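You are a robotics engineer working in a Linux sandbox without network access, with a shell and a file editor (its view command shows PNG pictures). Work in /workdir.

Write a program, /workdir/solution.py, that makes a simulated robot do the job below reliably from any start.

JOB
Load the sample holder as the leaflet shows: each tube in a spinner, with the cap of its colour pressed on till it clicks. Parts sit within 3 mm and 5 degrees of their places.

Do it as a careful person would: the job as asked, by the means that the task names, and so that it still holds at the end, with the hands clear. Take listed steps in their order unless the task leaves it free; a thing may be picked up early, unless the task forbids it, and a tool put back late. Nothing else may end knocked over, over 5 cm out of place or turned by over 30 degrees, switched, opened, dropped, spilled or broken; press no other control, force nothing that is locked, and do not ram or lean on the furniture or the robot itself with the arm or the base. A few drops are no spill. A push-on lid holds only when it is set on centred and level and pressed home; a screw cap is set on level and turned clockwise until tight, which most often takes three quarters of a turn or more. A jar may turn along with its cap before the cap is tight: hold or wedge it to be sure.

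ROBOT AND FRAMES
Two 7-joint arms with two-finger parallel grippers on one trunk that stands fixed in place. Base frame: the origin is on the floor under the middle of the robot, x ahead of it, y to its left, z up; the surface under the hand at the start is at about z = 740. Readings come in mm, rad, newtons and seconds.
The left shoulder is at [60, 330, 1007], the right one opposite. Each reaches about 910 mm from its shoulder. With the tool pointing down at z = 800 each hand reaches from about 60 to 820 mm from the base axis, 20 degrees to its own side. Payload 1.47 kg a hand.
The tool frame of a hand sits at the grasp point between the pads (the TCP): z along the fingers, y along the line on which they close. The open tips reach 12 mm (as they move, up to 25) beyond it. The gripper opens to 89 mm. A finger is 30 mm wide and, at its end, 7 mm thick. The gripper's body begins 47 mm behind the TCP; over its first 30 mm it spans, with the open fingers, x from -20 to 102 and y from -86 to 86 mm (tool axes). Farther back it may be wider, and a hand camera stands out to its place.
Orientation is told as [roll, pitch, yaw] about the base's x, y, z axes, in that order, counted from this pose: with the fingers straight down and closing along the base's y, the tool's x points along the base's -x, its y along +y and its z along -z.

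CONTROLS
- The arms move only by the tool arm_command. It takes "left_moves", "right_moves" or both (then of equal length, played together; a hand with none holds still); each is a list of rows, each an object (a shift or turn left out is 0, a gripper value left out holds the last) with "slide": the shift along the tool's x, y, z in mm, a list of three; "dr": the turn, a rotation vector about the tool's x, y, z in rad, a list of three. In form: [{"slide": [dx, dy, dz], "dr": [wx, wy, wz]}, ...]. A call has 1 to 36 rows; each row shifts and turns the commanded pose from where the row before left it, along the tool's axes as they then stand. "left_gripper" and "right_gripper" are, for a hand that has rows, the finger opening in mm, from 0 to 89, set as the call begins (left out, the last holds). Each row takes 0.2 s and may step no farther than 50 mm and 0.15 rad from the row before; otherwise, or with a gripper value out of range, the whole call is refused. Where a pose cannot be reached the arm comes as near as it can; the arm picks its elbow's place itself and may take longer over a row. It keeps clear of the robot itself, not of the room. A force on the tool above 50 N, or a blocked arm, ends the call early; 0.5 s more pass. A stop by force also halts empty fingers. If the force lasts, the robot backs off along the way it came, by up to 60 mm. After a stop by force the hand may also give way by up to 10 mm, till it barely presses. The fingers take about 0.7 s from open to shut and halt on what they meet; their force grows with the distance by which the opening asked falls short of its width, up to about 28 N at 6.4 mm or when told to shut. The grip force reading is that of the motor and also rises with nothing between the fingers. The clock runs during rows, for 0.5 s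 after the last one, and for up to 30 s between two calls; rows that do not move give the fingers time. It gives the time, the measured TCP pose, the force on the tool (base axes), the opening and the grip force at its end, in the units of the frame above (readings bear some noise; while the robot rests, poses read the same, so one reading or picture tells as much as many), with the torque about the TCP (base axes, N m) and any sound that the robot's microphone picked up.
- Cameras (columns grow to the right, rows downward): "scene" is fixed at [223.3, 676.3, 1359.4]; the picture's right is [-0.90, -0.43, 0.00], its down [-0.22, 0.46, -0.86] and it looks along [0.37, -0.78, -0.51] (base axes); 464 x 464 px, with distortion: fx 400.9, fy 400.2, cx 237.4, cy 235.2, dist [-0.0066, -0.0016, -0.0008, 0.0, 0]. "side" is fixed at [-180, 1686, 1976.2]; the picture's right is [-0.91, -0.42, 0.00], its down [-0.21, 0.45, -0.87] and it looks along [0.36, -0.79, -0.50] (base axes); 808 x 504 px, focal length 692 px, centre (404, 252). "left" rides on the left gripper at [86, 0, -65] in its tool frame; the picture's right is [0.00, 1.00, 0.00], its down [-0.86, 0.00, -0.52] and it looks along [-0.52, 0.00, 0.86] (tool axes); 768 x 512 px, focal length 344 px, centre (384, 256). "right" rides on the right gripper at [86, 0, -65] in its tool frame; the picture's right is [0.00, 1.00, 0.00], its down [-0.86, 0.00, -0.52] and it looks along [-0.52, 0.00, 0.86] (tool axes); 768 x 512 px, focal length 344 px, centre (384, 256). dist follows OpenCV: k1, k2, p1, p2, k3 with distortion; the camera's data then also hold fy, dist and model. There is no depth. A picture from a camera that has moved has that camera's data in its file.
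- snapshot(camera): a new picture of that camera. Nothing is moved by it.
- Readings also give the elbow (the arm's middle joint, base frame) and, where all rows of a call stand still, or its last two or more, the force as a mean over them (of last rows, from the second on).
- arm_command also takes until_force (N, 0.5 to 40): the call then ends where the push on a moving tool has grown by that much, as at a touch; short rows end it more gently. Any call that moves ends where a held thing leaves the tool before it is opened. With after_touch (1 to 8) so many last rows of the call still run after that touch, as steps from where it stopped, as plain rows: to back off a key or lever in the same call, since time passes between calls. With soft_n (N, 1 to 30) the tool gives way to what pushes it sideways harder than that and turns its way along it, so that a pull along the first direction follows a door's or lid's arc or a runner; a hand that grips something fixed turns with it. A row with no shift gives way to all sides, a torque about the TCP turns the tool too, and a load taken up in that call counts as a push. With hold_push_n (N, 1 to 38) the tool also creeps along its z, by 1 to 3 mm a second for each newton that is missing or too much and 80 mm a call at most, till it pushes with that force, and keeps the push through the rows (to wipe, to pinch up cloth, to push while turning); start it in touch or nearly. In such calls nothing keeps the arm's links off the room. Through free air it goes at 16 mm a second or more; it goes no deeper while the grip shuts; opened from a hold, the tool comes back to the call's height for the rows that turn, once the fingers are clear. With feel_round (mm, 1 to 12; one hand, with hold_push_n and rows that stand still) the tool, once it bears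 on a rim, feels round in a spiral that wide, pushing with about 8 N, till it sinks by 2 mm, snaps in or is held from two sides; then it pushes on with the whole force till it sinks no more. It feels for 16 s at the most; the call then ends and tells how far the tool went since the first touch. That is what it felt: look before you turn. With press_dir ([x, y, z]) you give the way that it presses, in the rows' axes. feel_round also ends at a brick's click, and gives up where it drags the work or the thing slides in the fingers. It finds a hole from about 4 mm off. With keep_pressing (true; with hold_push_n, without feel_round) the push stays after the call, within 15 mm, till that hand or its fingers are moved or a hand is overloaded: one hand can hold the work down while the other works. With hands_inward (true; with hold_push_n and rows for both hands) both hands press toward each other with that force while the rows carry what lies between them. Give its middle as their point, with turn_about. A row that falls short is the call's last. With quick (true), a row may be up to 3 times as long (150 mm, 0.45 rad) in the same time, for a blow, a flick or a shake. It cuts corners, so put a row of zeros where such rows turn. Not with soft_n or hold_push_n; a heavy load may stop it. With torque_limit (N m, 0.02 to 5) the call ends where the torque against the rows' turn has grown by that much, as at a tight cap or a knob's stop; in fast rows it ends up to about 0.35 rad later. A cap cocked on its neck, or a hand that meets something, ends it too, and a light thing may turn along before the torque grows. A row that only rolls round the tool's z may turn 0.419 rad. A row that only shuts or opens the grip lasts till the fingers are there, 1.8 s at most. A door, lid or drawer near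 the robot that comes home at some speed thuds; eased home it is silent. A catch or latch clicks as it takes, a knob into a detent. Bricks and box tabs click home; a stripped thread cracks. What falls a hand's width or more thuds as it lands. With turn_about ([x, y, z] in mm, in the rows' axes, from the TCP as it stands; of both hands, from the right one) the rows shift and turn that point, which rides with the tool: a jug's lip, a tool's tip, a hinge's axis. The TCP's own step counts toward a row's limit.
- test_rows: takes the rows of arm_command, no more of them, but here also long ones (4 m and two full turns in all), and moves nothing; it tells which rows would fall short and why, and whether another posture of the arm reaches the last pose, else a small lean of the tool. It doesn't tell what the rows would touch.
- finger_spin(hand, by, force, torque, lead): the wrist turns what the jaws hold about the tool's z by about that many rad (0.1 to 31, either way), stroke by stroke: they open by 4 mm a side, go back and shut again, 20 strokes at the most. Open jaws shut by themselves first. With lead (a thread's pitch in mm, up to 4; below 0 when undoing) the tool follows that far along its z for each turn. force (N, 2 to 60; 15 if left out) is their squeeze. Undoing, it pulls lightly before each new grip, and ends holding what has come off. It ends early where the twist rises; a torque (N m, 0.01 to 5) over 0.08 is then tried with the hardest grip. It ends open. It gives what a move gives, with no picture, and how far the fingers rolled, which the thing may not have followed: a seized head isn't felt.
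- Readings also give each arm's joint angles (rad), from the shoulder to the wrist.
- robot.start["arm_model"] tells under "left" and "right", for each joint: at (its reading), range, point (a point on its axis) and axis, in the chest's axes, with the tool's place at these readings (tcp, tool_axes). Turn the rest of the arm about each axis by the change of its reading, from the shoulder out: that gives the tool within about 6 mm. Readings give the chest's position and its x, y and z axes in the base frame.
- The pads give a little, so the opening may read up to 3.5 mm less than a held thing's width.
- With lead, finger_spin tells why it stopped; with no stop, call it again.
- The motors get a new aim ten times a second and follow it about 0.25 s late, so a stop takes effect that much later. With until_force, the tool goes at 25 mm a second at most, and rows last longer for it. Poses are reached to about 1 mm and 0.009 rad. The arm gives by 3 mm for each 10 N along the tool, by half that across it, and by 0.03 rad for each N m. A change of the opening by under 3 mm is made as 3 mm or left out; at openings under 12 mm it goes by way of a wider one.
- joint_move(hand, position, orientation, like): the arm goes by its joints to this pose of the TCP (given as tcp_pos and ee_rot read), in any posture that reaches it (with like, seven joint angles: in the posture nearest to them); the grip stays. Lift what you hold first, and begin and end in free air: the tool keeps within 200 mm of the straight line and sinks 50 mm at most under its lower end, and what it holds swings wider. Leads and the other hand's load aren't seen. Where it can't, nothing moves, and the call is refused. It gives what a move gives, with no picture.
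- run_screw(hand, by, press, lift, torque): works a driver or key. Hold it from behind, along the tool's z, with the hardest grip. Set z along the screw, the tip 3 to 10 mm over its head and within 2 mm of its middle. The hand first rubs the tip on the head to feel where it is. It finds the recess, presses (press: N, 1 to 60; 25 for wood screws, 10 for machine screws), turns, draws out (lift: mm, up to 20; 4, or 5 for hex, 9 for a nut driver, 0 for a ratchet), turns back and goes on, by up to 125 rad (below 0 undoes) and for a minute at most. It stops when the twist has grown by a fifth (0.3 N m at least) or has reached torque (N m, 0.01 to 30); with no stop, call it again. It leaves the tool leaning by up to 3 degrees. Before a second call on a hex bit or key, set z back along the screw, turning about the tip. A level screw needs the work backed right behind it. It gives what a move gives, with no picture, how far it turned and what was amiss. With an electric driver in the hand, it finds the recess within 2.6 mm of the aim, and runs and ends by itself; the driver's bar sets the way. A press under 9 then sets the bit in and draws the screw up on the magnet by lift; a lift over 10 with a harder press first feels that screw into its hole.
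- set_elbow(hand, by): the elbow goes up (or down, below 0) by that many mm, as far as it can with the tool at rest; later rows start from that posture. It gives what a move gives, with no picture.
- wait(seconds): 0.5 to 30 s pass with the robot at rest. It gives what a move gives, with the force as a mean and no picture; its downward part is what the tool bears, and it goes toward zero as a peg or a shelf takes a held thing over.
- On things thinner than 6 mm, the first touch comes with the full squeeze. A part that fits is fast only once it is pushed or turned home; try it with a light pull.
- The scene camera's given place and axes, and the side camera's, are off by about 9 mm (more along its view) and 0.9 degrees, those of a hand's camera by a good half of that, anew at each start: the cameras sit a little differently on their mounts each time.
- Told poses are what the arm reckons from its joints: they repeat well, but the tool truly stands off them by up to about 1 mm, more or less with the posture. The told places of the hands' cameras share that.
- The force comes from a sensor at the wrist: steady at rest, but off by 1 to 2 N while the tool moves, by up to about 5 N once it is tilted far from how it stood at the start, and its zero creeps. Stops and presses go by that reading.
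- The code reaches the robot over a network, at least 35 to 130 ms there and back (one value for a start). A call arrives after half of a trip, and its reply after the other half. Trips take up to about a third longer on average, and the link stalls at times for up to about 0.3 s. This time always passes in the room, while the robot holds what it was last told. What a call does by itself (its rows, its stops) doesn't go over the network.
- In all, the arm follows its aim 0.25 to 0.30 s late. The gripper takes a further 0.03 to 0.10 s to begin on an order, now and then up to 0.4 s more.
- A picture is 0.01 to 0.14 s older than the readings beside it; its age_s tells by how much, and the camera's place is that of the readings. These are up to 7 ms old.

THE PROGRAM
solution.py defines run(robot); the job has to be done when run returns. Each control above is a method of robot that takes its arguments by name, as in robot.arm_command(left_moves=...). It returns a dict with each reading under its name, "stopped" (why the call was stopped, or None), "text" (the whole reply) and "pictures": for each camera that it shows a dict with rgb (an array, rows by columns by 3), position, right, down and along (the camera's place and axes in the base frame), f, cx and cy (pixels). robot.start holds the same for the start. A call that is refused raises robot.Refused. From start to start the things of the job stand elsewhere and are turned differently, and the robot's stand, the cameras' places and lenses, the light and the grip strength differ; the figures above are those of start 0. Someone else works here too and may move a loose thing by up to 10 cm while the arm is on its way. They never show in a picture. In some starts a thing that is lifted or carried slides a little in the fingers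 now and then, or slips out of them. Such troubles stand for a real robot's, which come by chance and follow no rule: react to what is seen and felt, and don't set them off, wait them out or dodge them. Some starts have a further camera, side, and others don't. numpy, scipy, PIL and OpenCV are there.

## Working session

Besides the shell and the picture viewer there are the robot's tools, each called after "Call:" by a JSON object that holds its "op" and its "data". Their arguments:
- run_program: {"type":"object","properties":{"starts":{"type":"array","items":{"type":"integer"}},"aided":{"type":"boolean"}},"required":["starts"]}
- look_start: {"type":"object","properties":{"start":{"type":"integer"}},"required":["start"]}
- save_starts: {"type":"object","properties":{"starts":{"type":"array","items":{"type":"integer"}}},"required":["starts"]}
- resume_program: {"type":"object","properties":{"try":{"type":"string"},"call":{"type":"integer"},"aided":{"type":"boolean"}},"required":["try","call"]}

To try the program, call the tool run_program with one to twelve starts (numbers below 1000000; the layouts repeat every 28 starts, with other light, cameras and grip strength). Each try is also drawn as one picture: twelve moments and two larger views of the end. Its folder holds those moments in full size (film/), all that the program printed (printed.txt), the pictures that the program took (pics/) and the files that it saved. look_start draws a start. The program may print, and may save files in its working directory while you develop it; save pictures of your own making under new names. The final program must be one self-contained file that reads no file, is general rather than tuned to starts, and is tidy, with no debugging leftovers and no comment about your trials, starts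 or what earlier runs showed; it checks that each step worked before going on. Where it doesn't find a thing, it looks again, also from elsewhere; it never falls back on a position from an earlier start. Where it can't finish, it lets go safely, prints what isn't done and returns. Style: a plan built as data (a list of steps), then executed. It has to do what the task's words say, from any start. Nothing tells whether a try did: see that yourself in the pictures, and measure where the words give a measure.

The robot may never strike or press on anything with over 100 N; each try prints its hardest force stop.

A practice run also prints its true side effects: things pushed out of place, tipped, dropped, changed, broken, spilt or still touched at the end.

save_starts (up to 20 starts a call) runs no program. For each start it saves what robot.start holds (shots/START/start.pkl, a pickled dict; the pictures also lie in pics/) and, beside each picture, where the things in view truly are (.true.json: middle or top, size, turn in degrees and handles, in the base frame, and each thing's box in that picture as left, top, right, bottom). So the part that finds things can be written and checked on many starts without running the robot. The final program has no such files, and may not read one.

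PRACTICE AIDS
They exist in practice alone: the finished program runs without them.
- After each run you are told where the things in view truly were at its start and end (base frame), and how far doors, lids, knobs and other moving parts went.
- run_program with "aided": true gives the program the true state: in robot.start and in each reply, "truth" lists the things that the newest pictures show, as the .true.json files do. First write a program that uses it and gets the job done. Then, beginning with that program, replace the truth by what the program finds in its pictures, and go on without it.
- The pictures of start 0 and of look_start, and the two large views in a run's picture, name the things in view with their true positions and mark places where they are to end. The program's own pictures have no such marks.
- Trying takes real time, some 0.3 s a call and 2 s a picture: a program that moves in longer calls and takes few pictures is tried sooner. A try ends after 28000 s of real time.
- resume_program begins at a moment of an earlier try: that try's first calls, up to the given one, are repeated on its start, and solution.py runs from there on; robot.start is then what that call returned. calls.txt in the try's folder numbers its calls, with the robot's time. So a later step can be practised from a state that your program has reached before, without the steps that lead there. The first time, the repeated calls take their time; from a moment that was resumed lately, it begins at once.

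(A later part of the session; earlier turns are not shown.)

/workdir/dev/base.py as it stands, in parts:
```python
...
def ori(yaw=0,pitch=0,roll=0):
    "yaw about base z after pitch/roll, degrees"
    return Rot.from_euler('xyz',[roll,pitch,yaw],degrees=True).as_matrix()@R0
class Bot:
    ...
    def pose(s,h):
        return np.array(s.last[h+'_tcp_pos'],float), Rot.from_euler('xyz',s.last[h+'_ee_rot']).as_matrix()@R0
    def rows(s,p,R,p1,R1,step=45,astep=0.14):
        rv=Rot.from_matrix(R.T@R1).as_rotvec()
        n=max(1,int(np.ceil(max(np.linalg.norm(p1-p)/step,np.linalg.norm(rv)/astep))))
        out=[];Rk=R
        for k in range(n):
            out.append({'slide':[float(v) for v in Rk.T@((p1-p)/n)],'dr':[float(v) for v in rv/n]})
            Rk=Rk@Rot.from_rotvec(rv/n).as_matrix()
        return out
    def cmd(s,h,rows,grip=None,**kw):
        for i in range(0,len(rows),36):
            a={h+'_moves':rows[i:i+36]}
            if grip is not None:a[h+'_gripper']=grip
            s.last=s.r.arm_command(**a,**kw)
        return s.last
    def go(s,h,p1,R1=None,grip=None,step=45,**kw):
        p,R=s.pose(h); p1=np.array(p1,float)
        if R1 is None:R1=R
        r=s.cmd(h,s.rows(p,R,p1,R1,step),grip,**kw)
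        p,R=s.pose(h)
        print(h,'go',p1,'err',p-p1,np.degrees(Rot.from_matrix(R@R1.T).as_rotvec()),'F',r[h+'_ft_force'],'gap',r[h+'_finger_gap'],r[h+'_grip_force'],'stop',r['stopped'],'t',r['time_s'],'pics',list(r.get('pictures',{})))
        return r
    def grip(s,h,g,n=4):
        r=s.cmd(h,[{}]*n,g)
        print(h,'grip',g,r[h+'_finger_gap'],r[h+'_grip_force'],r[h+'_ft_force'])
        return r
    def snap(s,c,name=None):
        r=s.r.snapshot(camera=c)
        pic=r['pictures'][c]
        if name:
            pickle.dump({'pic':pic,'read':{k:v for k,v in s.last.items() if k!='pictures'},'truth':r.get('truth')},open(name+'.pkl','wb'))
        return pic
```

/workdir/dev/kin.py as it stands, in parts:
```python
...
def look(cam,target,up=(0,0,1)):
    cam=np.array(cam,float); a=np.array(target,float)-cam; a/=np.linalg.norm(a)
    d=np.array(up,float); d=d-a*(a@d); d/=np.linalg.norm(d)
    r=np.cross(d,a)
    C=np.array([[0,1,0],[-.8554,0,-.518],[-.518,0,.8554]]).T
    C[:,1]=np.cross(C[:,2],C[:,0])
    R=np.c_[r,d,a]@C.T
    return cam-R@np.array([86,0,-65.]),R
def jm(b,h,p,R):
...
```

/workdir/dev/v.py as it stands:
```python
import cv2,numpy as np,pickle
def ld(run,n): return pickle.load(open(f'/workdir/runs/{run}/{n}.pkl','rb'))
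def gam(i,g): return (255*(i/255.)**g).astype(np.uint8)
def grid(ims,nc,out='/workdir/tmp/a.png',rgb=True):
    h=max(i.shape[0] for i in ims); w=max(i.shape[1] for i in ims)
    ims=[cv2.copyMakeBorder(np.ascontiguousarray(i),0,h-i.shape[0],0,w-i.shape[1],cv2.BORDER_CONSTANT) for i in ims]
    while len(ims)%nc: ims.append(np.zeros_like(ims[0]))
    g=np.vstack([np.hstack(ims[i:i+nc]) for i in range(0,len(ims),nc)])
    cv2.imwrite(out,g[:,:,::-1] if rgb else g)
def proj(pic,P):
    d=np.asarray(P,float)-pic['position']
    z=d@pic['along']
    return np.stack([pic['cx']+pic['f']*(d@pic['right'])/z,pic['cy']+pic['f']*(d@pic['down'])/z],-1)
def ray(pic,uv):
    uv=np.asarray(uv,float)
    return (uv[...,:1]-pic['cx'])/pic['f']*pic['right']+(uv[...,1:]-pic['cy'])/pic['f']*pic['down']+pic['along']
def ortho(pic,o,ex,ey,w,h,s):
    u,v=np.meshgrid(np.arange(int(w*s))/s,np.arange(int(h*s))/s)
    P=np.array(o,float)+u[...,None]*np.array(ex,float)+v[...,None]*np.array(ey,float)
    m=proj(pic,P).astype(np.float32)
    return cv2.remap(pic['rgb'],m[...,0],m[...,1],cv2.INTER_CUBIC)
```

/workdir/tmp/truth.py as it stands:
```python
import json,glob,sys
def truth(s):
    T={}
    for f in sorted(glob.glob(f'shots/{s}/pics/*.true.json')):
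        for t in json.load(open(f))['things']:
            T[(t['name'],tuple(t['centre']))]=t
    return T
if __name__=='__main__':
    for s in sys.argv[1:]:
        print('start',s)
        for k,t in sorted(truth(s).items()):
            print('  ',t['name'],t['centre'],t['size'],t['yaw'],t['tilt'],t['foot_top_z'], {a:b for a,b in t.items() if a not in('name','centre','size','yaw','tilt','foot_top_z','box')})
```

View /workdir/tmp/a.png

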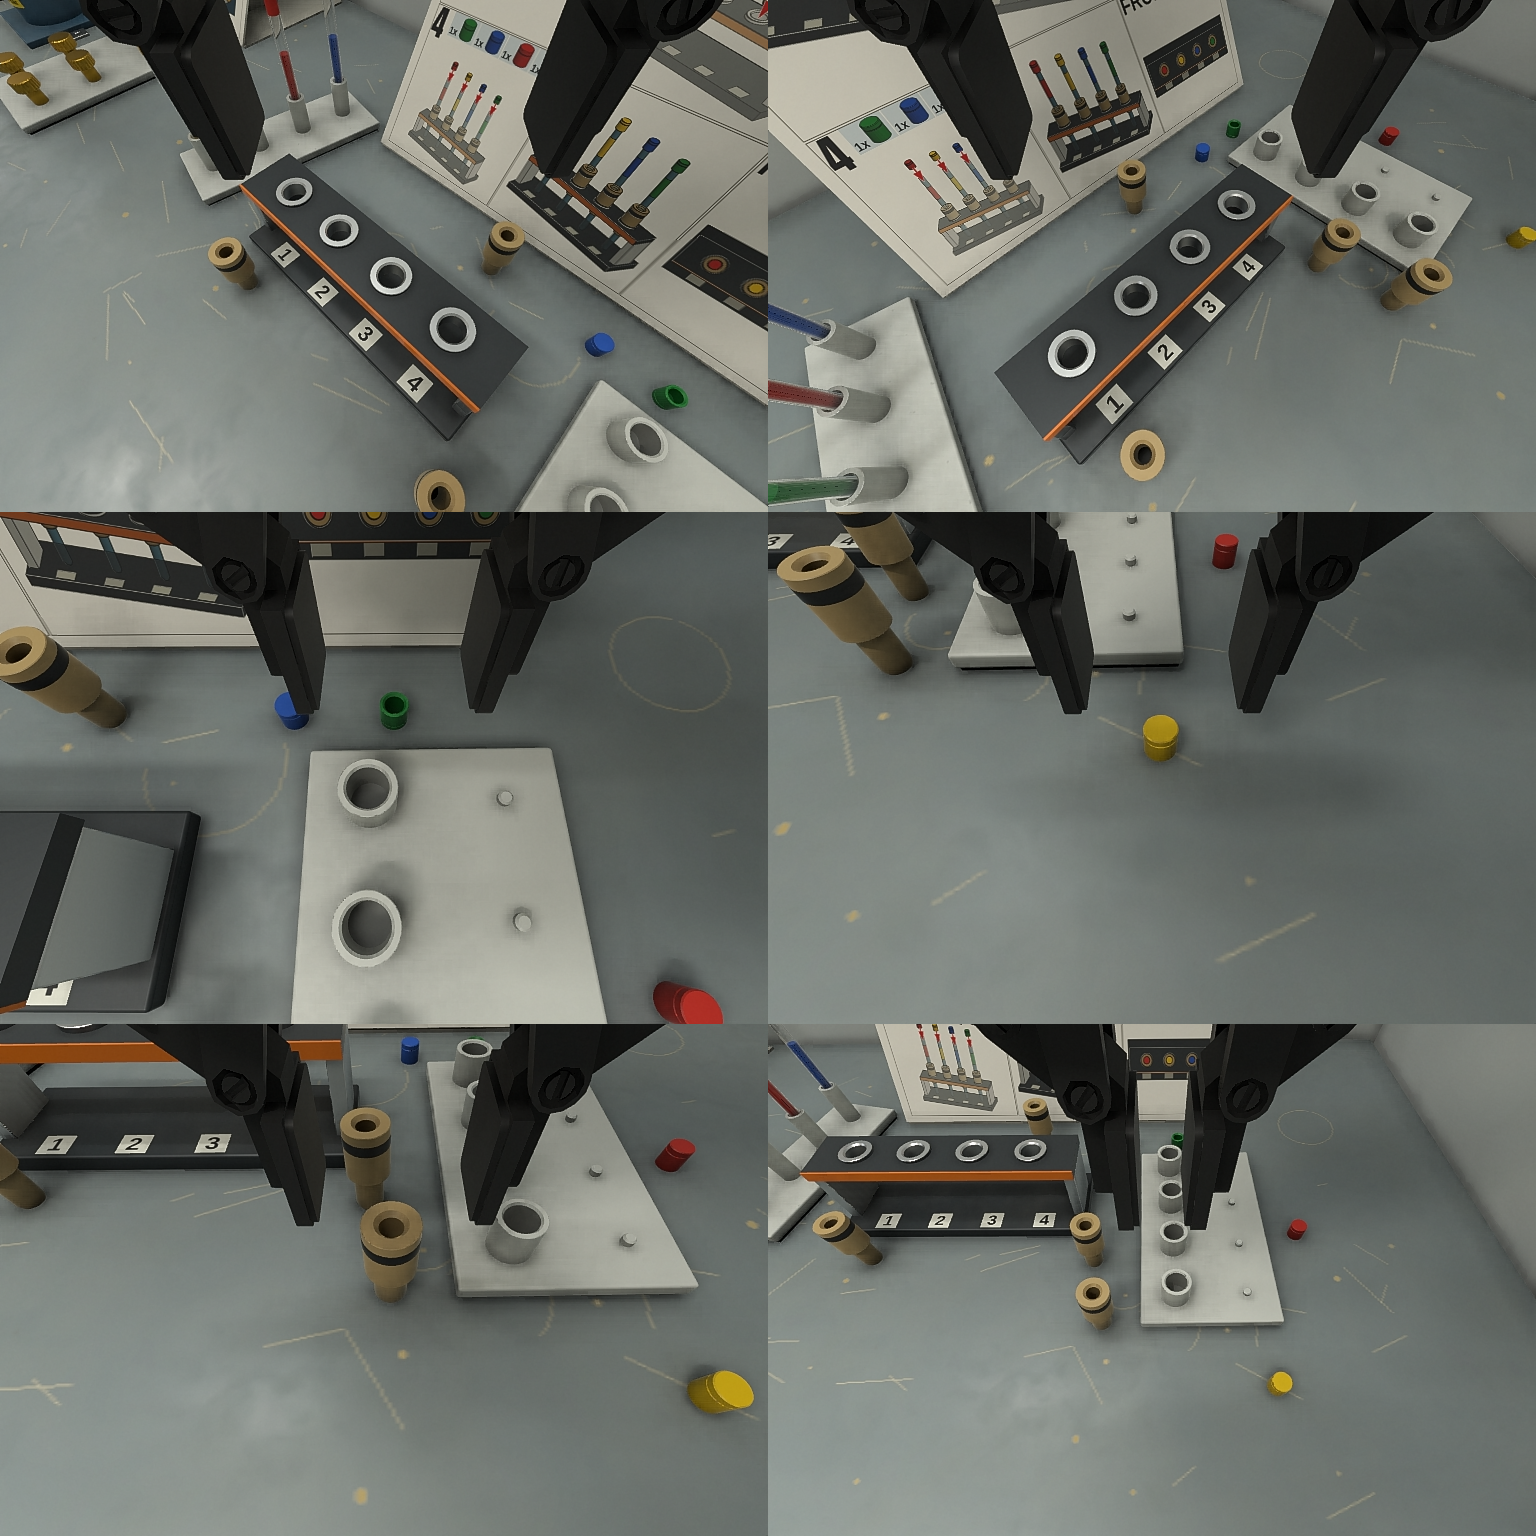

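```bash
cd /workdir; cat > dev/ba.py <<'E'
import sys; sys.path.insert(0,'/workdir/dev')
from v import *
from scipy.optimize import least_squares
from scipy.spatial.transform import Rotation as Rot
np.set_printoptions(precision=2,suppress=True,linewidth=200)
def corr(pic,c):
    "c: shift (3, camera axes) and turn (3)"
    C=np.c_[pic['right'],pic['down'],pic['along']]
    C=Rot.from_matrix(C).as_matrix()
    C2=C@Rot.from_rotvec(c[3:6]).as_matrix()
    q=dict(pic); q['position']=pic['position']+C@c[:3]; q['right'],q['down'],q['along']=C2.T
    return q
if __name__=='__main__':
    names={'right':['c0','c2','c3','c4','c8','fright89','capg','spin','capy'],'left':['c9','c11','c12','c13','c14','c15','c17','fleft89']}
    views=[(h,ld('006_start0',n)['pic']) for h in names for n in names[h]]
    sift=cv2.SIFT_create(contrastThreshold=.015)
    # planar features: table plane, from rectified pictures
    feats=[]
    for h,p in views:
        o=ortho(p,[400,-400,740],[1,0,0],[0,1,0],450,800,2)
        g=cv2.cvtColor(o,cv2.COLOR_RGB2GRAY)
        k,d=sift.detectAndCompute(g,None)
        P=np.array([[400+x.pt[0]/2,-400+x.pt[1]/2,740] for x in k])
        feats.append((P,d,np.array([x.size for x in k])))
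    M=[]
    for i in range(len(views)):
        for j in range(i):
            Pi,di,si=feats[i];Pj,dj,sj=feats[j]
            D=np.linalg.norm(Pi[:,None]-Pj[None],axis=2)
            for a,b in zip(*np.nonzero(D<16)):
                if np.linalg.norm(di[a]-dj[b])<200 and si[a]<14: M.append((i,j,*proj(views[i][1],Pi[a]),*proj(views[j][1],Pj[b])))
    M=np.unique(np.array(M),axis=0);print(len(M))
    I=M[:,0].astype(int);J=M[:,1].astype(int)
    def res(x):
        A=np.zeros((len(M),3));B=A.copy()
        for n,(h,p) in enumerate(views):
            q=corr(p,x[:6] if h=='right' else x[6:12]); q['f']=p['f']*(1+x[13])
            for idx,uv,O in((I==n,M[:,2:4],A),(J==n,M[:,4:6],B)):
                r=ray(q,uv[idx]);O[idx]=q['position']+r*((740+x[12]-q['position'][2])/r[:,2])[:,None]
        return (A-B)[:,:2].ravel()
    x=np.zeros(14)
    for fs in (3,1,.4):
        x=least_squares(res,x,loss='cauchy',f_scale=fs,x_scale=[1,1,1,.01,.01,.01]*2+[1,.01]).x
        r=res(x);print(x[:3],np.degrees(x[3:6]),x[6:9],np.degrees(x[9:12]),x[12],x[13],np.median(abs(r)),(abs(r)<1).mean())
    r=r.reshape(-1,2)
    for n in range(len(views)):
        s=np.r_[r[I==n],-r[J==n]]; s=s[np.linalg.norm(s,axis=1)<2.5]
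        print(n,views[n][0],len(s),np.median(s,0) if len(s) else '')
    np.save('/workdir/tmp/cal0.npy',x)
E
python3 dev/ba.py
```

```text
76519
[ 4.45  3.12 -6.95] [0.45 0.16 0.27] [ 0.71  7.07 -2.62] [ 0.34  0.26 -0.2 ] 8.727585268497728 0.0018898231226276224 4.292185560402061 0.14173603941504725
[ 4.93  2.4  -6.54] [0.49 0.2  0.28] [ 0.37  6.9  -2.01] [ 0.33  0.38 -0.25] 7.2923348023124595 0.0009503505782307893 4.308463153979581 0.16848756517988997
[ 4.69  1.51 -5.75] [0.49 0.29 0.21] [-0.19  6.02 -1.02] [ 0.31  0.51 -0.34] 4.982485302719638 0.0015688981991388538 4.341690614239667 0.17618499980397026
0 right 1883 [ 0.09 -0.16]
1 right 1088 [0.06 0.04]
2 right 1980 [-0.08 -0.56]
3 right 1962 [ 0.27 -0.23]
4 right 1867 [ 0.16 -0.5 ]
5 right 1136 [-0.07 -0.31]
6 right 170 [0.87 0.42]
7 right 684 [-0.18 -0.19]
8 right 298 [-0.51 -0.73]
9 left 1344 [0.   0.48]
10 left 894 [-0.32  0.33]
11 left 1527 [0.14 0.19]
12 left 1637 [-0.03  0.63]
13 left 573 [-0.05  0.33]
14 left 681 [0.08 0.39]
15 left 1169 [-0.32  0.36]
16 left 765 [-0.21  0.1 ]
```

```bash
cd /workdir; cat > dev/ba2.py <<'E'
from ba import *
from scipy.ndimage import map_coordinates, gaussian_filter
names={'right':['c0','c2','c3','c4','c8','fright89'],'left':['c9','c11','c12','c13','c14','c15','c17','fleft89']}
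views=[(h,ld('006_start0',n)['pic']) for h in names for n in names[h]]
x=np.load('/workdir/tmp/cal0.npy')
ims=[]
for z in (800,806,812):
  for n in (0,1,2,3,6,10):
    h,p=views[n]
    q=corr(p,x[:6] if h=='right' else x[6:12])
    o=ortho(q,[600,-110,z],[1,0,0],[0,1,0],110,280,2).copy()
    for X in range(0,110,10): cv2.line(o,(X*2,0),(X*2,560 if X%50==0 else 8),(255,0,0))
    for Y in range(10,280,50): cv2.line(o,(0,Y*2),(220,Y*2),(255,0,0))
    ims.append(o)
grid(ims,6)
E
cd dev; python3 ba2.py
```

```text
(no output)
```

View /workdir/tmp/a.png

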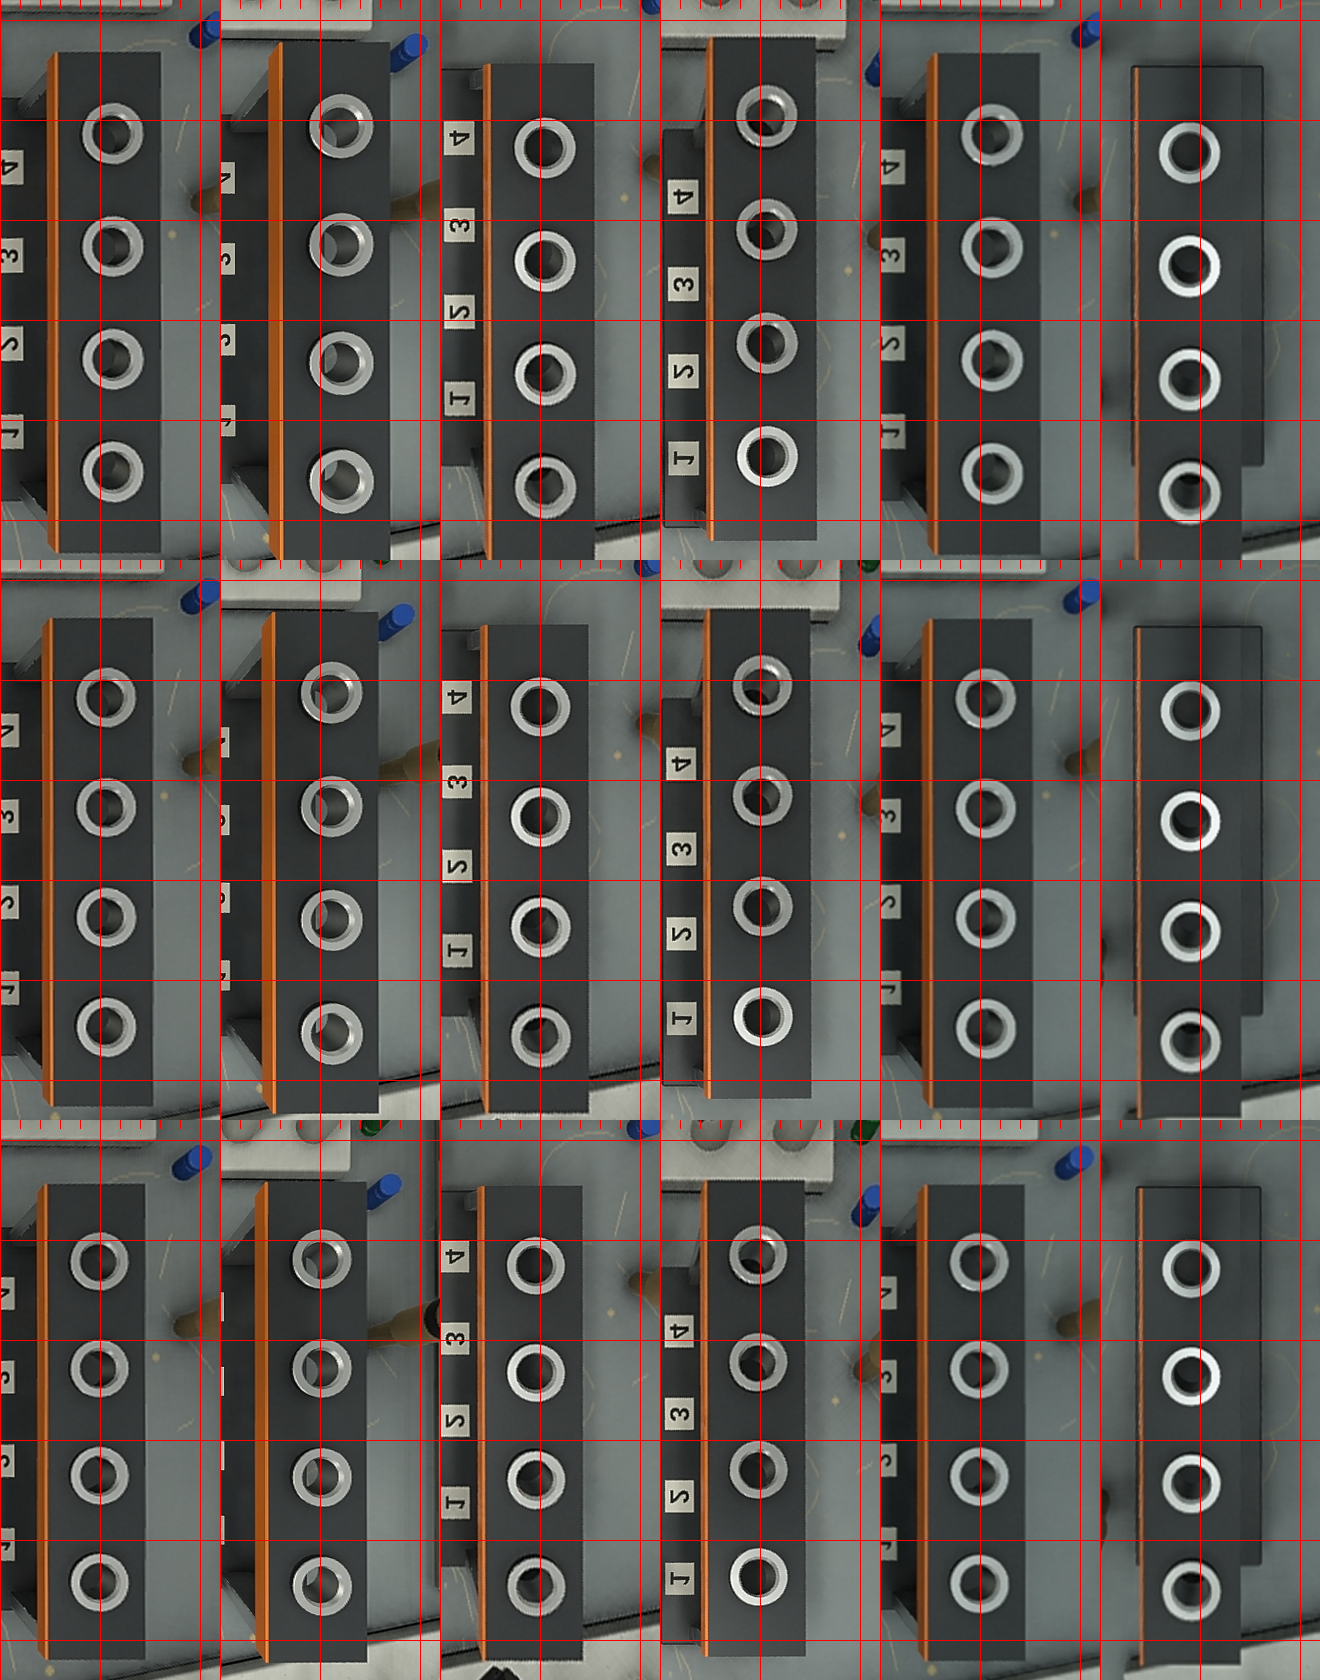

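```bash
cd /workdir; cat > dev/ba2.py <<'E'
from ba import *
from scipy.ndimage import map_coordinates, gaussian_filter
names={'right':['c0','c2','c3','c4','c8','fright89'],'left':['c9','c11','c12','c13','c14','c15','c17','fleft89']}
views=[(h,ld('006_start0',n)['pic']) for h in names for n in names[h]]
x0=np.load('/workdir/tmp/cal0.npy')
def cam(x,h,p):
    q=corr(p,x[:6] if h=='right' else x[6:12]); q['f']=p['f']*(1+x[12]); q['cx']=p['cx']+x[22]; q['cy']=p['cy']+x[22]; return q
def hit(q,uv,z):
    r=ray(q,uv); return q['position']+r*((z-q['position'][2])/r[:,2])[:,None]
# x: 12 cam, f, hx, hy, yaw, z, pitch, R, label x, label z, label half, c offset
x=np.r_[x0[:12],0,648,30,0,817,52,14,-31,752,8,0]
def cen(x,k,dx=0):
    c,s=np.cos(x[15]),np.sin(x[15]); t=(k-1.5)*x[17]
    return np.stack([x[13]+c*dx-s*t,x[14]+s*dx+c*t],-1)
def edges(q,g,P,N,w):
    t=np.linspace(-w,w,41)
    uv=proj(q,P[:,None]+t[None,:,None]*N[:,None])
    v=map_coordinates(g,[uv[...,1],uv[...,0]],order=3,prefilter=False)
    d=v[:,:-2]-v[:,2:]
    i=np.clip(d.argmax(1),1,37); n=np.arange(len(P))
    a,b,c=d[n,i-1],d[n,i],d[n,i+1]
    tt=t[i+1]+np.clip(.5*(a-c)/(a-2*b+c-1e-9),-1,1)*(t[1]-t[0])
    ok=(v[n,np.clip(i-8,0,40)]-v[n,np.clip(i+10,0,40)]>30)
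    return proj(q,P+tt[:,None]*N)[ok],ok
for it,w in enumerate((5,3,2,2)):
    obs=[]
    for h,p in views:
        q=cam(x,h,p); g=cv2.cvtColor(p['rgb'],cv2.COLOR_RGB2GRAY).astype(float)
        a=np.tile(np.linspace(0,2*np.pi,40,endpoint=False),4); k=np.repeat(np.arange(4),40)
        N=np.c_[np.cos(a),np.sin(a),0*a]; P=np.c_[cen(x,k),0*a+x[16]]+x[18]*N
        uv,ok=edges(q,g,P,N,w)
        obs.append((uv,k[ok]))
    def res(x):
        out=[]
        for (h,p),(uv,k) in zip(views,obs):
            q=cam(x,h,p); H=hit(q,uv,x[16])
            out.append(np.linalg.norm(H[:,:2]-cen(x,k),axis=1)-x[18])
        return np.concatenate(out+[[x[12]*3000,(x[22]+.5)*100]])
    x=least_squares(res,x,loss='soft_l1',f_scale=.4,x_scale='jac').x
    print(x[:3],np.degrees(x[3:6]),x[6:9],np.degrees(x[9:12]),x[12:],np.median(abs(res(x))))
for (h,p),(uv,k) in zip(views,obs):
    q=cam(x,h,p)
    f=lambda y: np.linalg.norm(hit(q,uv,x[16]+y[2])[:,:2]-cen(x,k)-y[:2],axis=1)-x[18]
    r=least_squares(f,[0,0,0],loss='soft_l1',f_scale=.2); print(h,len(uv),r.x,np.median(abs(r.fun)))
np.save('/workdir/tmp/cal1.npy',x)
E
cd dev; python3 ba2.py
```

```text
[ 2.38  0.06 -3.32] [0.51 0.63 0.27] [-0.74  4.37  1.68] [ 0.28  0.53 -0.38] [ -0.   646.18  39.89  -0.   816.06  51.94  13.72 -14.06 752.     8.    -0.5 ] 0.28333442964894395
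[ 3.76 -0.57 -2.83] [0.5  0.45 0.23] [-0.59  3.99  2.71] [ 0.29  0.51 -0.41] [  0.   646.13  40.81  -0.   815.06  51.95  14.02 -11.92 752.     8.    -0.5 ] 0.1588952260980534
[ 3.82 -0.55 -2.82] [0.5  0.44 0.21] [-0.58  4.    2.71] [ 0.29  0.51 -0.42] [  0.   646.12  40.81   0.   815.07  51.95  14.02 -11.92 752.     8.    -0.5 ] 0.15653454210246487
[ 3.82 -0.55 -2.82] [0.5  0.44 0.21] [-0.58  3.99  2.71] [ 0.29  0.51 -0.42] [  0.   646.12  40.81   0.   815.07  51.95  14.02 -11.92 752.     8.    -0.5 ] 0.15634035175369387
right 160 [-0.14  0.01  0.18] 0.09994965256466948
right 160 [-0.05 -0.09  0.12] 0.08361961324876077
right 160 [-0.8  -0.78 -0.04] 0.10876311420225804
right 160 [ 0.62 -0.38  0.06] 0.08880215697333593
right 160 [-0.08  0.01  0.21] 0.09068827842499161
right 106 [-0.7  -0.6   0.53] 0.17447043042715737
left 160 [ 0.17  0.07 -0.03] 0.0663628724359997
left 160 [ 0.01 -0.   -0.01] 0.09342112166473004
left 160 [ 0.18 -0.03 -0.23] 0.06287144713876991
left 160 [ 0.14  0.1  -0.58] 0.08664860579321143
left 160 [-0.12  0.3   0.13] 0.07379122714403241
left 160 [-0.17  0.13 -0.24] 0.07872792939396067
left 160 [-0.01  0.05  0.02] 0.0871178684067555
left 120 [-0.28 -0.04  0.25] 0.17671058741337298
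```

```bash
cd /workdir; cat > dev/m.py <<'E'
from ba import *
x=np.load('/workdir/tmp/cal1.npy')
def cam(run,n,h):
    p=ld(run,n)['pic']; q=corr(p,x[:6] if h=='right' else x[6:12]); q['cx']-=.5; q['cy']-=.5; return q
def side(q,c,w,z0,z1,s,step=5,g=.7):
    c=np.array([c[0],c[1],0.]); a=c-q['position']; a[2]=0; a/=np.linalg.norm(a); e=np.array([a[1],-a[0],0])
    o=gam(ortho(q,c-e*w/2+[0,0,z1],e,[0,0,-1],w,z1-z0,s),g).copy()
    for z in range(z0,z1,step):
        y=int((z1-z)*s); cv2.line(o,(0,y),(12,y),(255,0,0)); 
        if z%(2*step)==0: cv2.putText(o,str(z-740),(13,y+4),0,.4,(255,0,0))
    for u in range(-w//2,w//2,step):
        X=int((u+w/2)*s); cv2.line(o,(X,0),(X,12 if u else 30),(255,0,0))
    return o
if __name__=='__main__':
    q=cam('004_start0','a5','right'); q4=cam('004_start0','a4','right'); q6=cam('004_start0','a6','left'); q1=cam('004_start0','a1','right')
    ims=[side(q,[576,-90],40,730,810,9),side(q4,[512,-102],40,730,810,9),side(cam('006_start0','capy','right'),[457,-243],30,730,780,12),side(cam('006_start0','capg','right'),[740,-175],30,730,780,12),side(q1,[784,229],60,730,950,3.4),side(q6,[632,261],60,730,950,3.4)]
    grid(ims,3)
    # holder and board outlines
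    def top(q,z,x0,y0,w,h,s=3):
        o=gam(ortho(q,[x0+h,y0+w,z],[0,-1,0],[-1,0,0],w,h,s),.6).copy()
        for X in range(x0,x0+h,10):
            y=int((x0+h-X)*s);cv2.line(o,(0,y),(12,y),(255,0,0));cv2.putText(o,str(X),(13,y+4),0,.35,(255,0,0))
        for Y in range(y0,y0+w,10):
            X=int((y0+w-Y)*s);cv2.line(o,(X,0),(X,12),(255,0,0))
            if Y%20==0:cv2.putText(o,str(Y),(X-10,22),0,.35,(255,0,0))
        return o
    qa=cam('006_start0','c14','left'); qb=cam('006_start0','c0','right'); q3=cam('004_start0','a3','right')
    grid([top(qa,752,590,-100,280,120),top(qb,752,590,-100,280,120),top(qb,812,590,-100,280,120),top(q3,752,490,-290,280,240),top(q3,774,490,-290,280,240),top(q6,792,590,180,140,240)],2,'/workdir/tmp/b.png')
E
cd dev; python3 m.py
```

```text
(no output)
```

View /workdir/tmp/a.png

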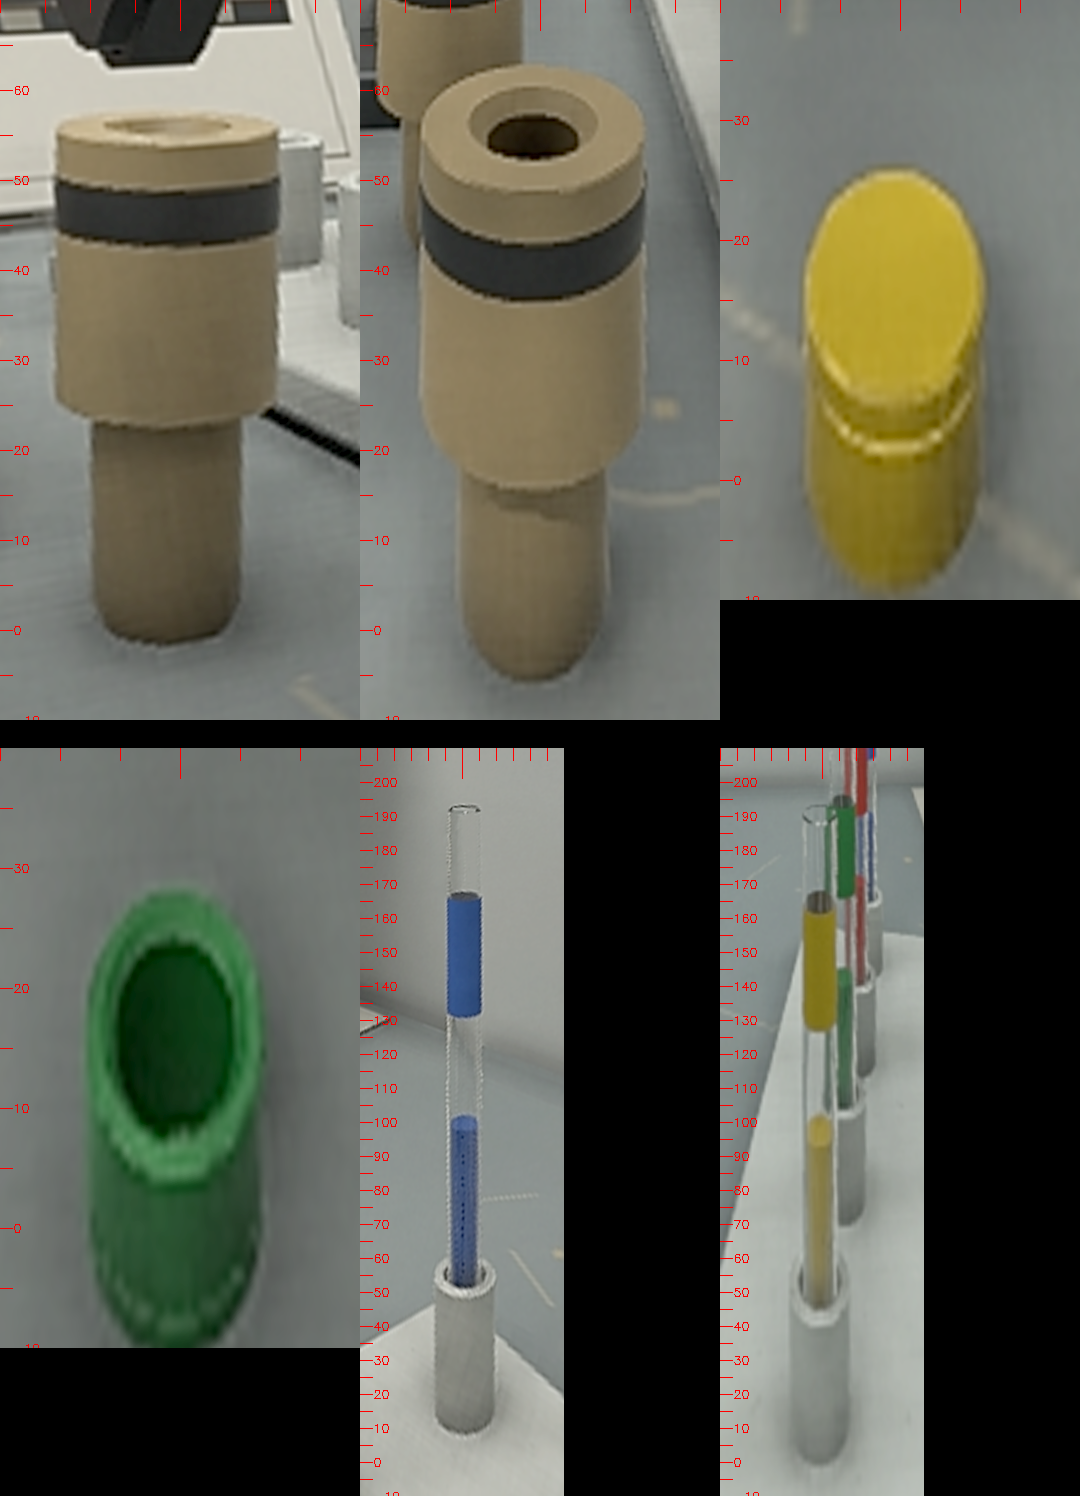

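View /workdir/tmp/b.png

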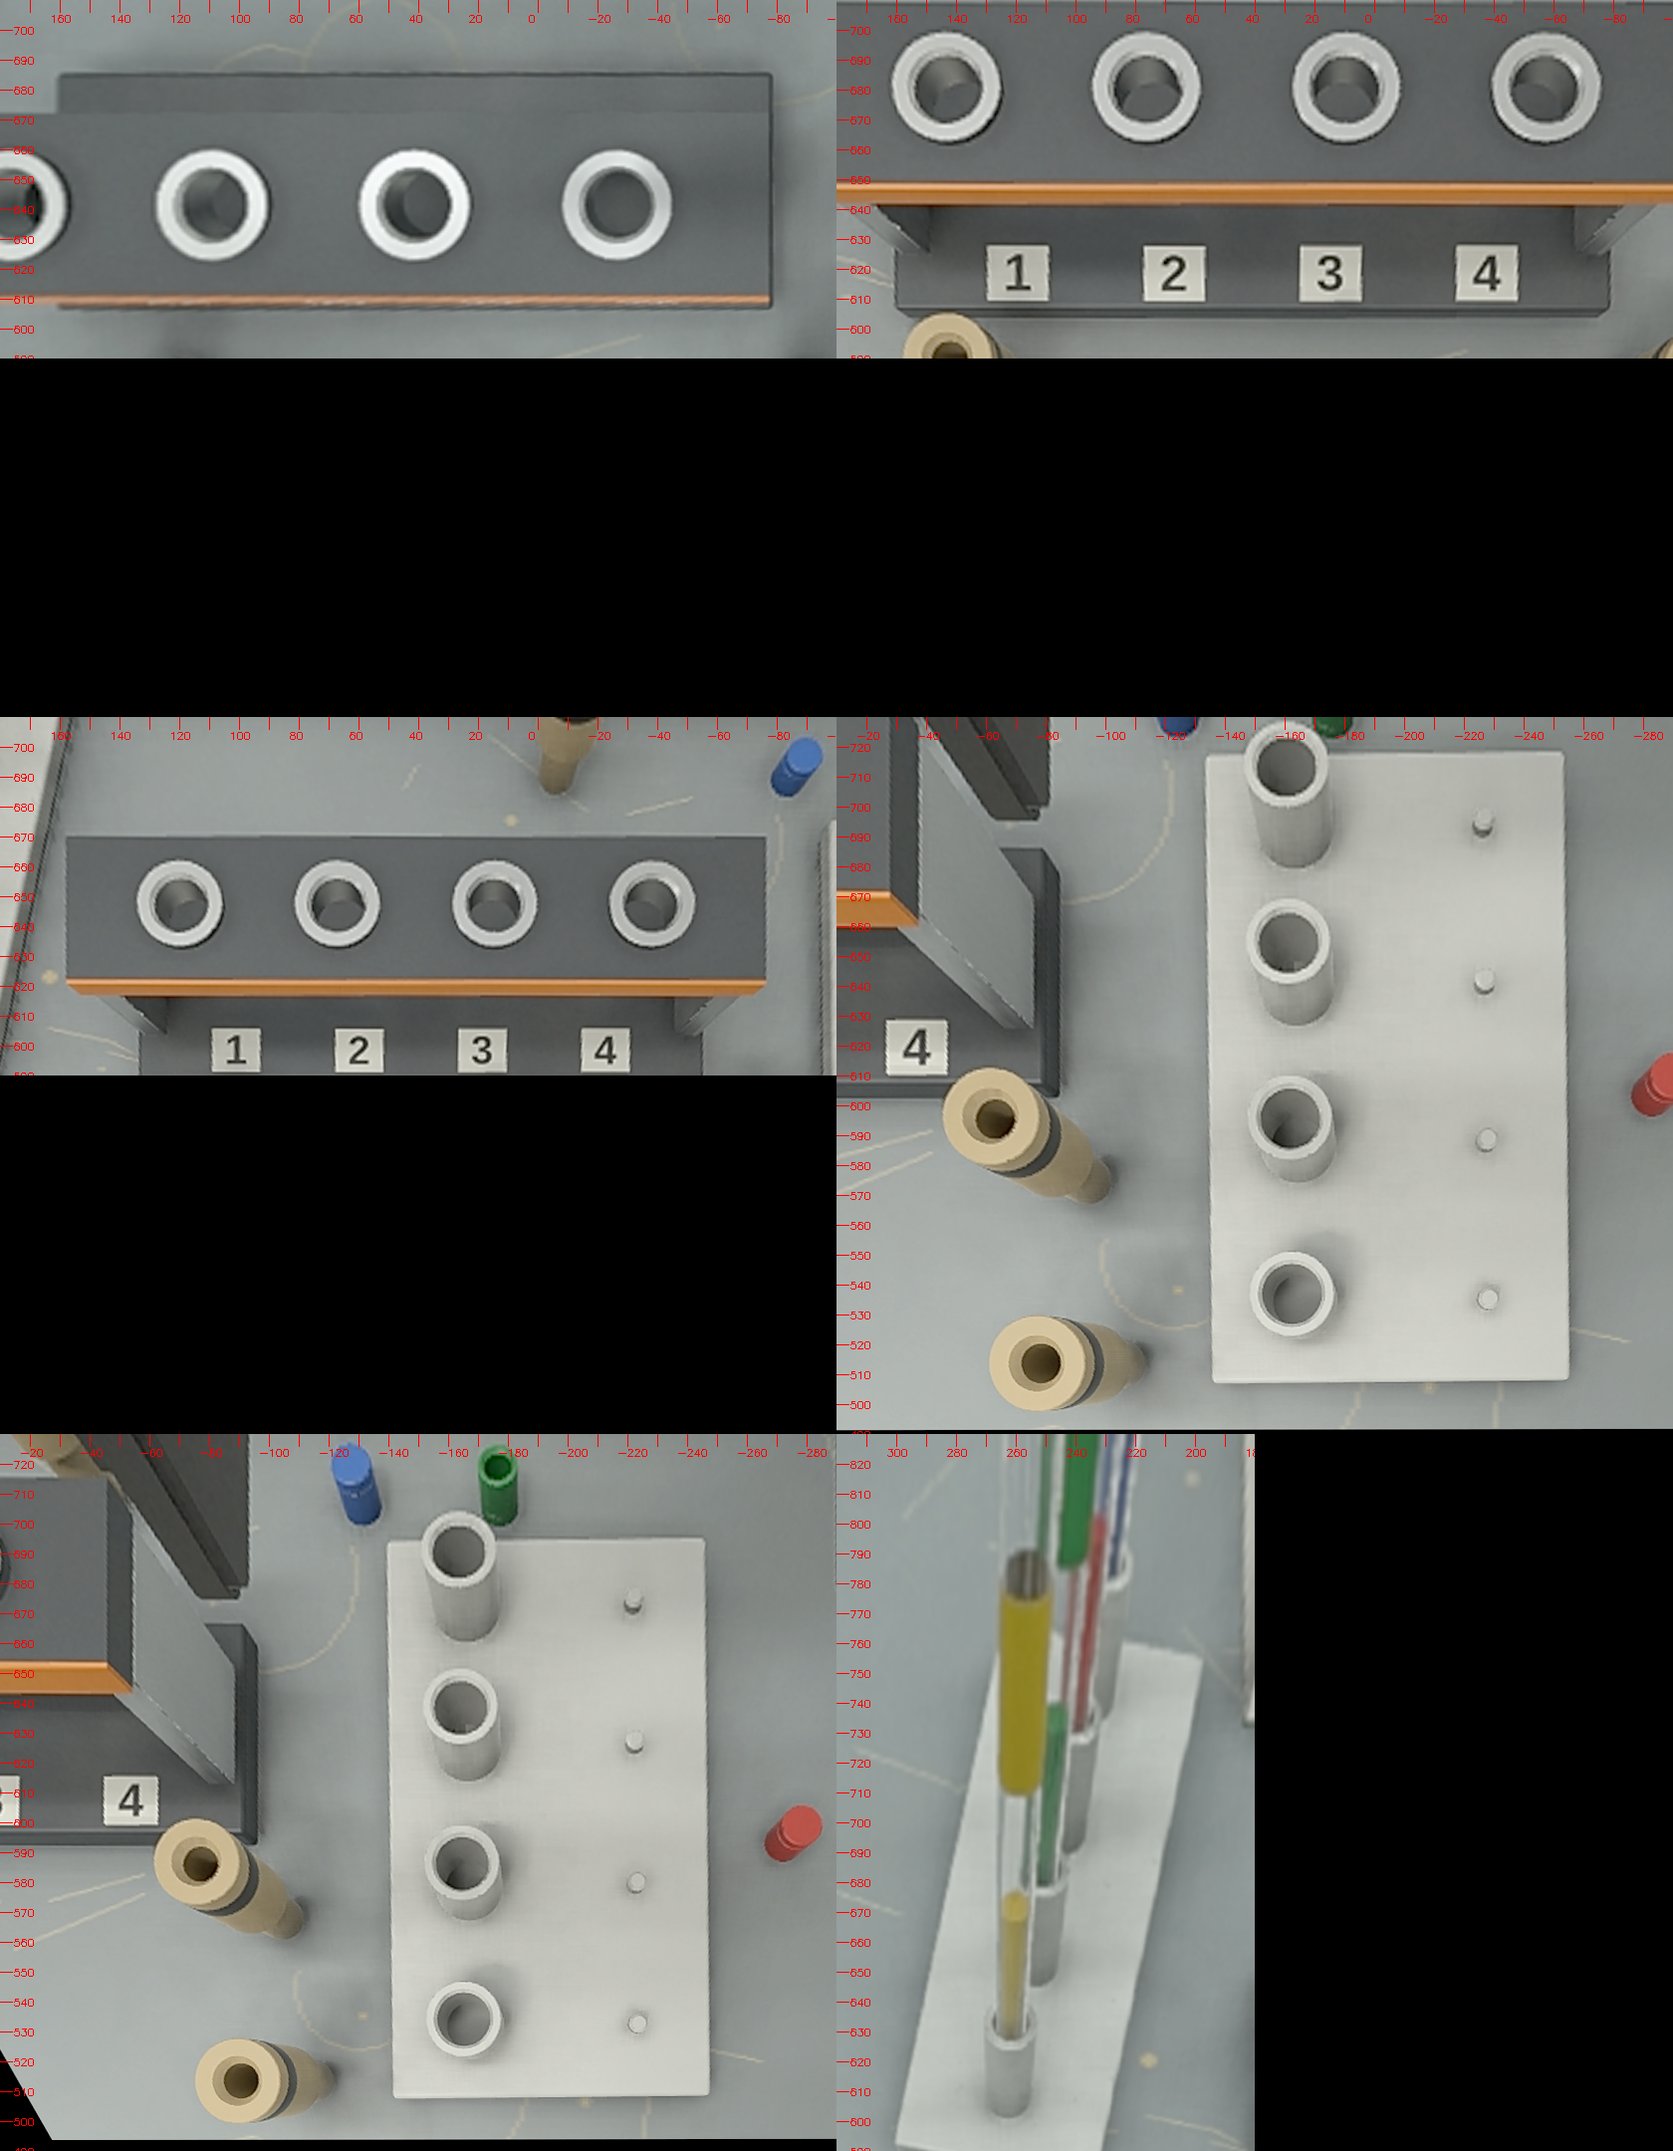

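```bash
cd /workdir
cat > dev/e4.py <<'E'
def settle(b,h,p,R,n=2):
    for i in range(n): b.go(h,p,R)
def down(b,h,d,step,f,**kw):
    p,R=b.pose(h); n=int(np.ceil(d/step))
    r=b.cmd(h,b.rows(p,R,p-[0,0,d],R,step+1e-6),until_force=f,**kw)
    print('  down',d,np.array(r[h+'_tcp_pos'])-p,r[h+'_ft_force'],r['stopped'],[ (k,v) for k,v in r.items() if 'sound' in k or 'heard' in k])
    return r
def run(robot):
    b=Bot(robot); Z=np.array([0,0,1.])
    b.go('left',[400,300,1080],ori())
    h='right'; R=ori(20,-10); off=R@np.array([0,0,10.])
    s=np.array([512,-102,783.])
    jm(b,h,s-off+80*Z,R); b.grip(h,45); settle(b,h,s-off+40*Z,R,4); settle(b,h,s-off,R,2); b.grip(h,15,5); b.snap(h,'s0')
    b.go(h,s-off+110*Z,R)
    t=np.array([646.1,-37.2,815+43.])
    settle(b,h,t-off+25*Z,R,1)
    for d in ([0,0,0],[1.5,0,0],[0,2.5,0],[0,4,0]):
        settle(b,h,t+d-off+4*Z,R,2); 
        if not any(d): b.snap(h,'s1')
        down(b,h,32,4,6); b.go(h,b.pose(h)[0]*[1,1,0]+(t-off+6*Z)*Z,R)
    settle(b,h,t-off+4*Z,R,2); r=down(b,h,32,4,4); b.grip(h,40); b.go(h,t-off+60*Z,R); b.snap(h,'s2')
    p,R=look([530,-150,900],[646,-37,880]); jm(b,h,p,R)
    h='left'; R=ori(-25,-25); off=R@np.array([0,0,10.]); s=np.array([632.3,261,915.])
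    jm(b,h,s-off+60*Z,R); b.grip(h,30); settle(b,h,s-off,R,3); b.snap(h,'t0'); b.grip(h,0,5); b.snap(h,'t1')
    b.go(h,s-off+130*Z,R,step=20); t=np.array([646.1,-37.2,845+163.])
    b.go(h,t-off+30*Z,R)
    for d in ([0,0,0],[1.5,0,0],[0,2.5,0]):
        settle(b,h,t+d-off+4*Z,R,2); 
        if not any(d): b.snap(h,'t2'); b.snap('right','t2r')
        down(b,h,20,4,6); b.go(h,b.pose(h)[0]*[1,1,0]+(t-off+6*Z)*Z,R)
    settle(b,h,t-off+4*Z,R,2)
    for i in range(5):
        r=down(b,h,22,4,8)
        if r['stopped']: break
    print(r['text'])
    b.grip(h,30); b.go(h,b.pose(h)[0]+60*Z,R); b.snap('right','t3r')
    p,R=look([540,130,960],[646,-37,920]); jm(b,h,p,R)
    h='right'; R=ori(20,-10); off=R@np.array([2,0,19.]); s=np.array([457,-243,749.5])
    jm(b,h,s-off+80*Z,R); b.grip(h,35); settle(b,h,s-off+30*Z,R,2); settle(b,h,s-off,R,2); b.grip(h,0,5); b.snap(h,'k0')
    b.go(h,s-off+230*Z,R)
    t=np.array([646.1,-37.2,930+9.5])
    settle(b,h,t-off+20*Z,R,1); settle(b,h,t-off+4*Z,R,2); b.snap(h,'k1'); b.snap('left','k1l')
    for i in range(4):
        r=down(b,h,6,1,8)
    print(r['text'])
    b.snap('left','k2l')
    b.grip(h,30); b.go(h,b.pose(h)[0]+60*Z,R); b.snap('left','k3l')
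E
cat dev/base.py dev/kin.py dev/e4.py > solution.py
```

```text
(no output)
```

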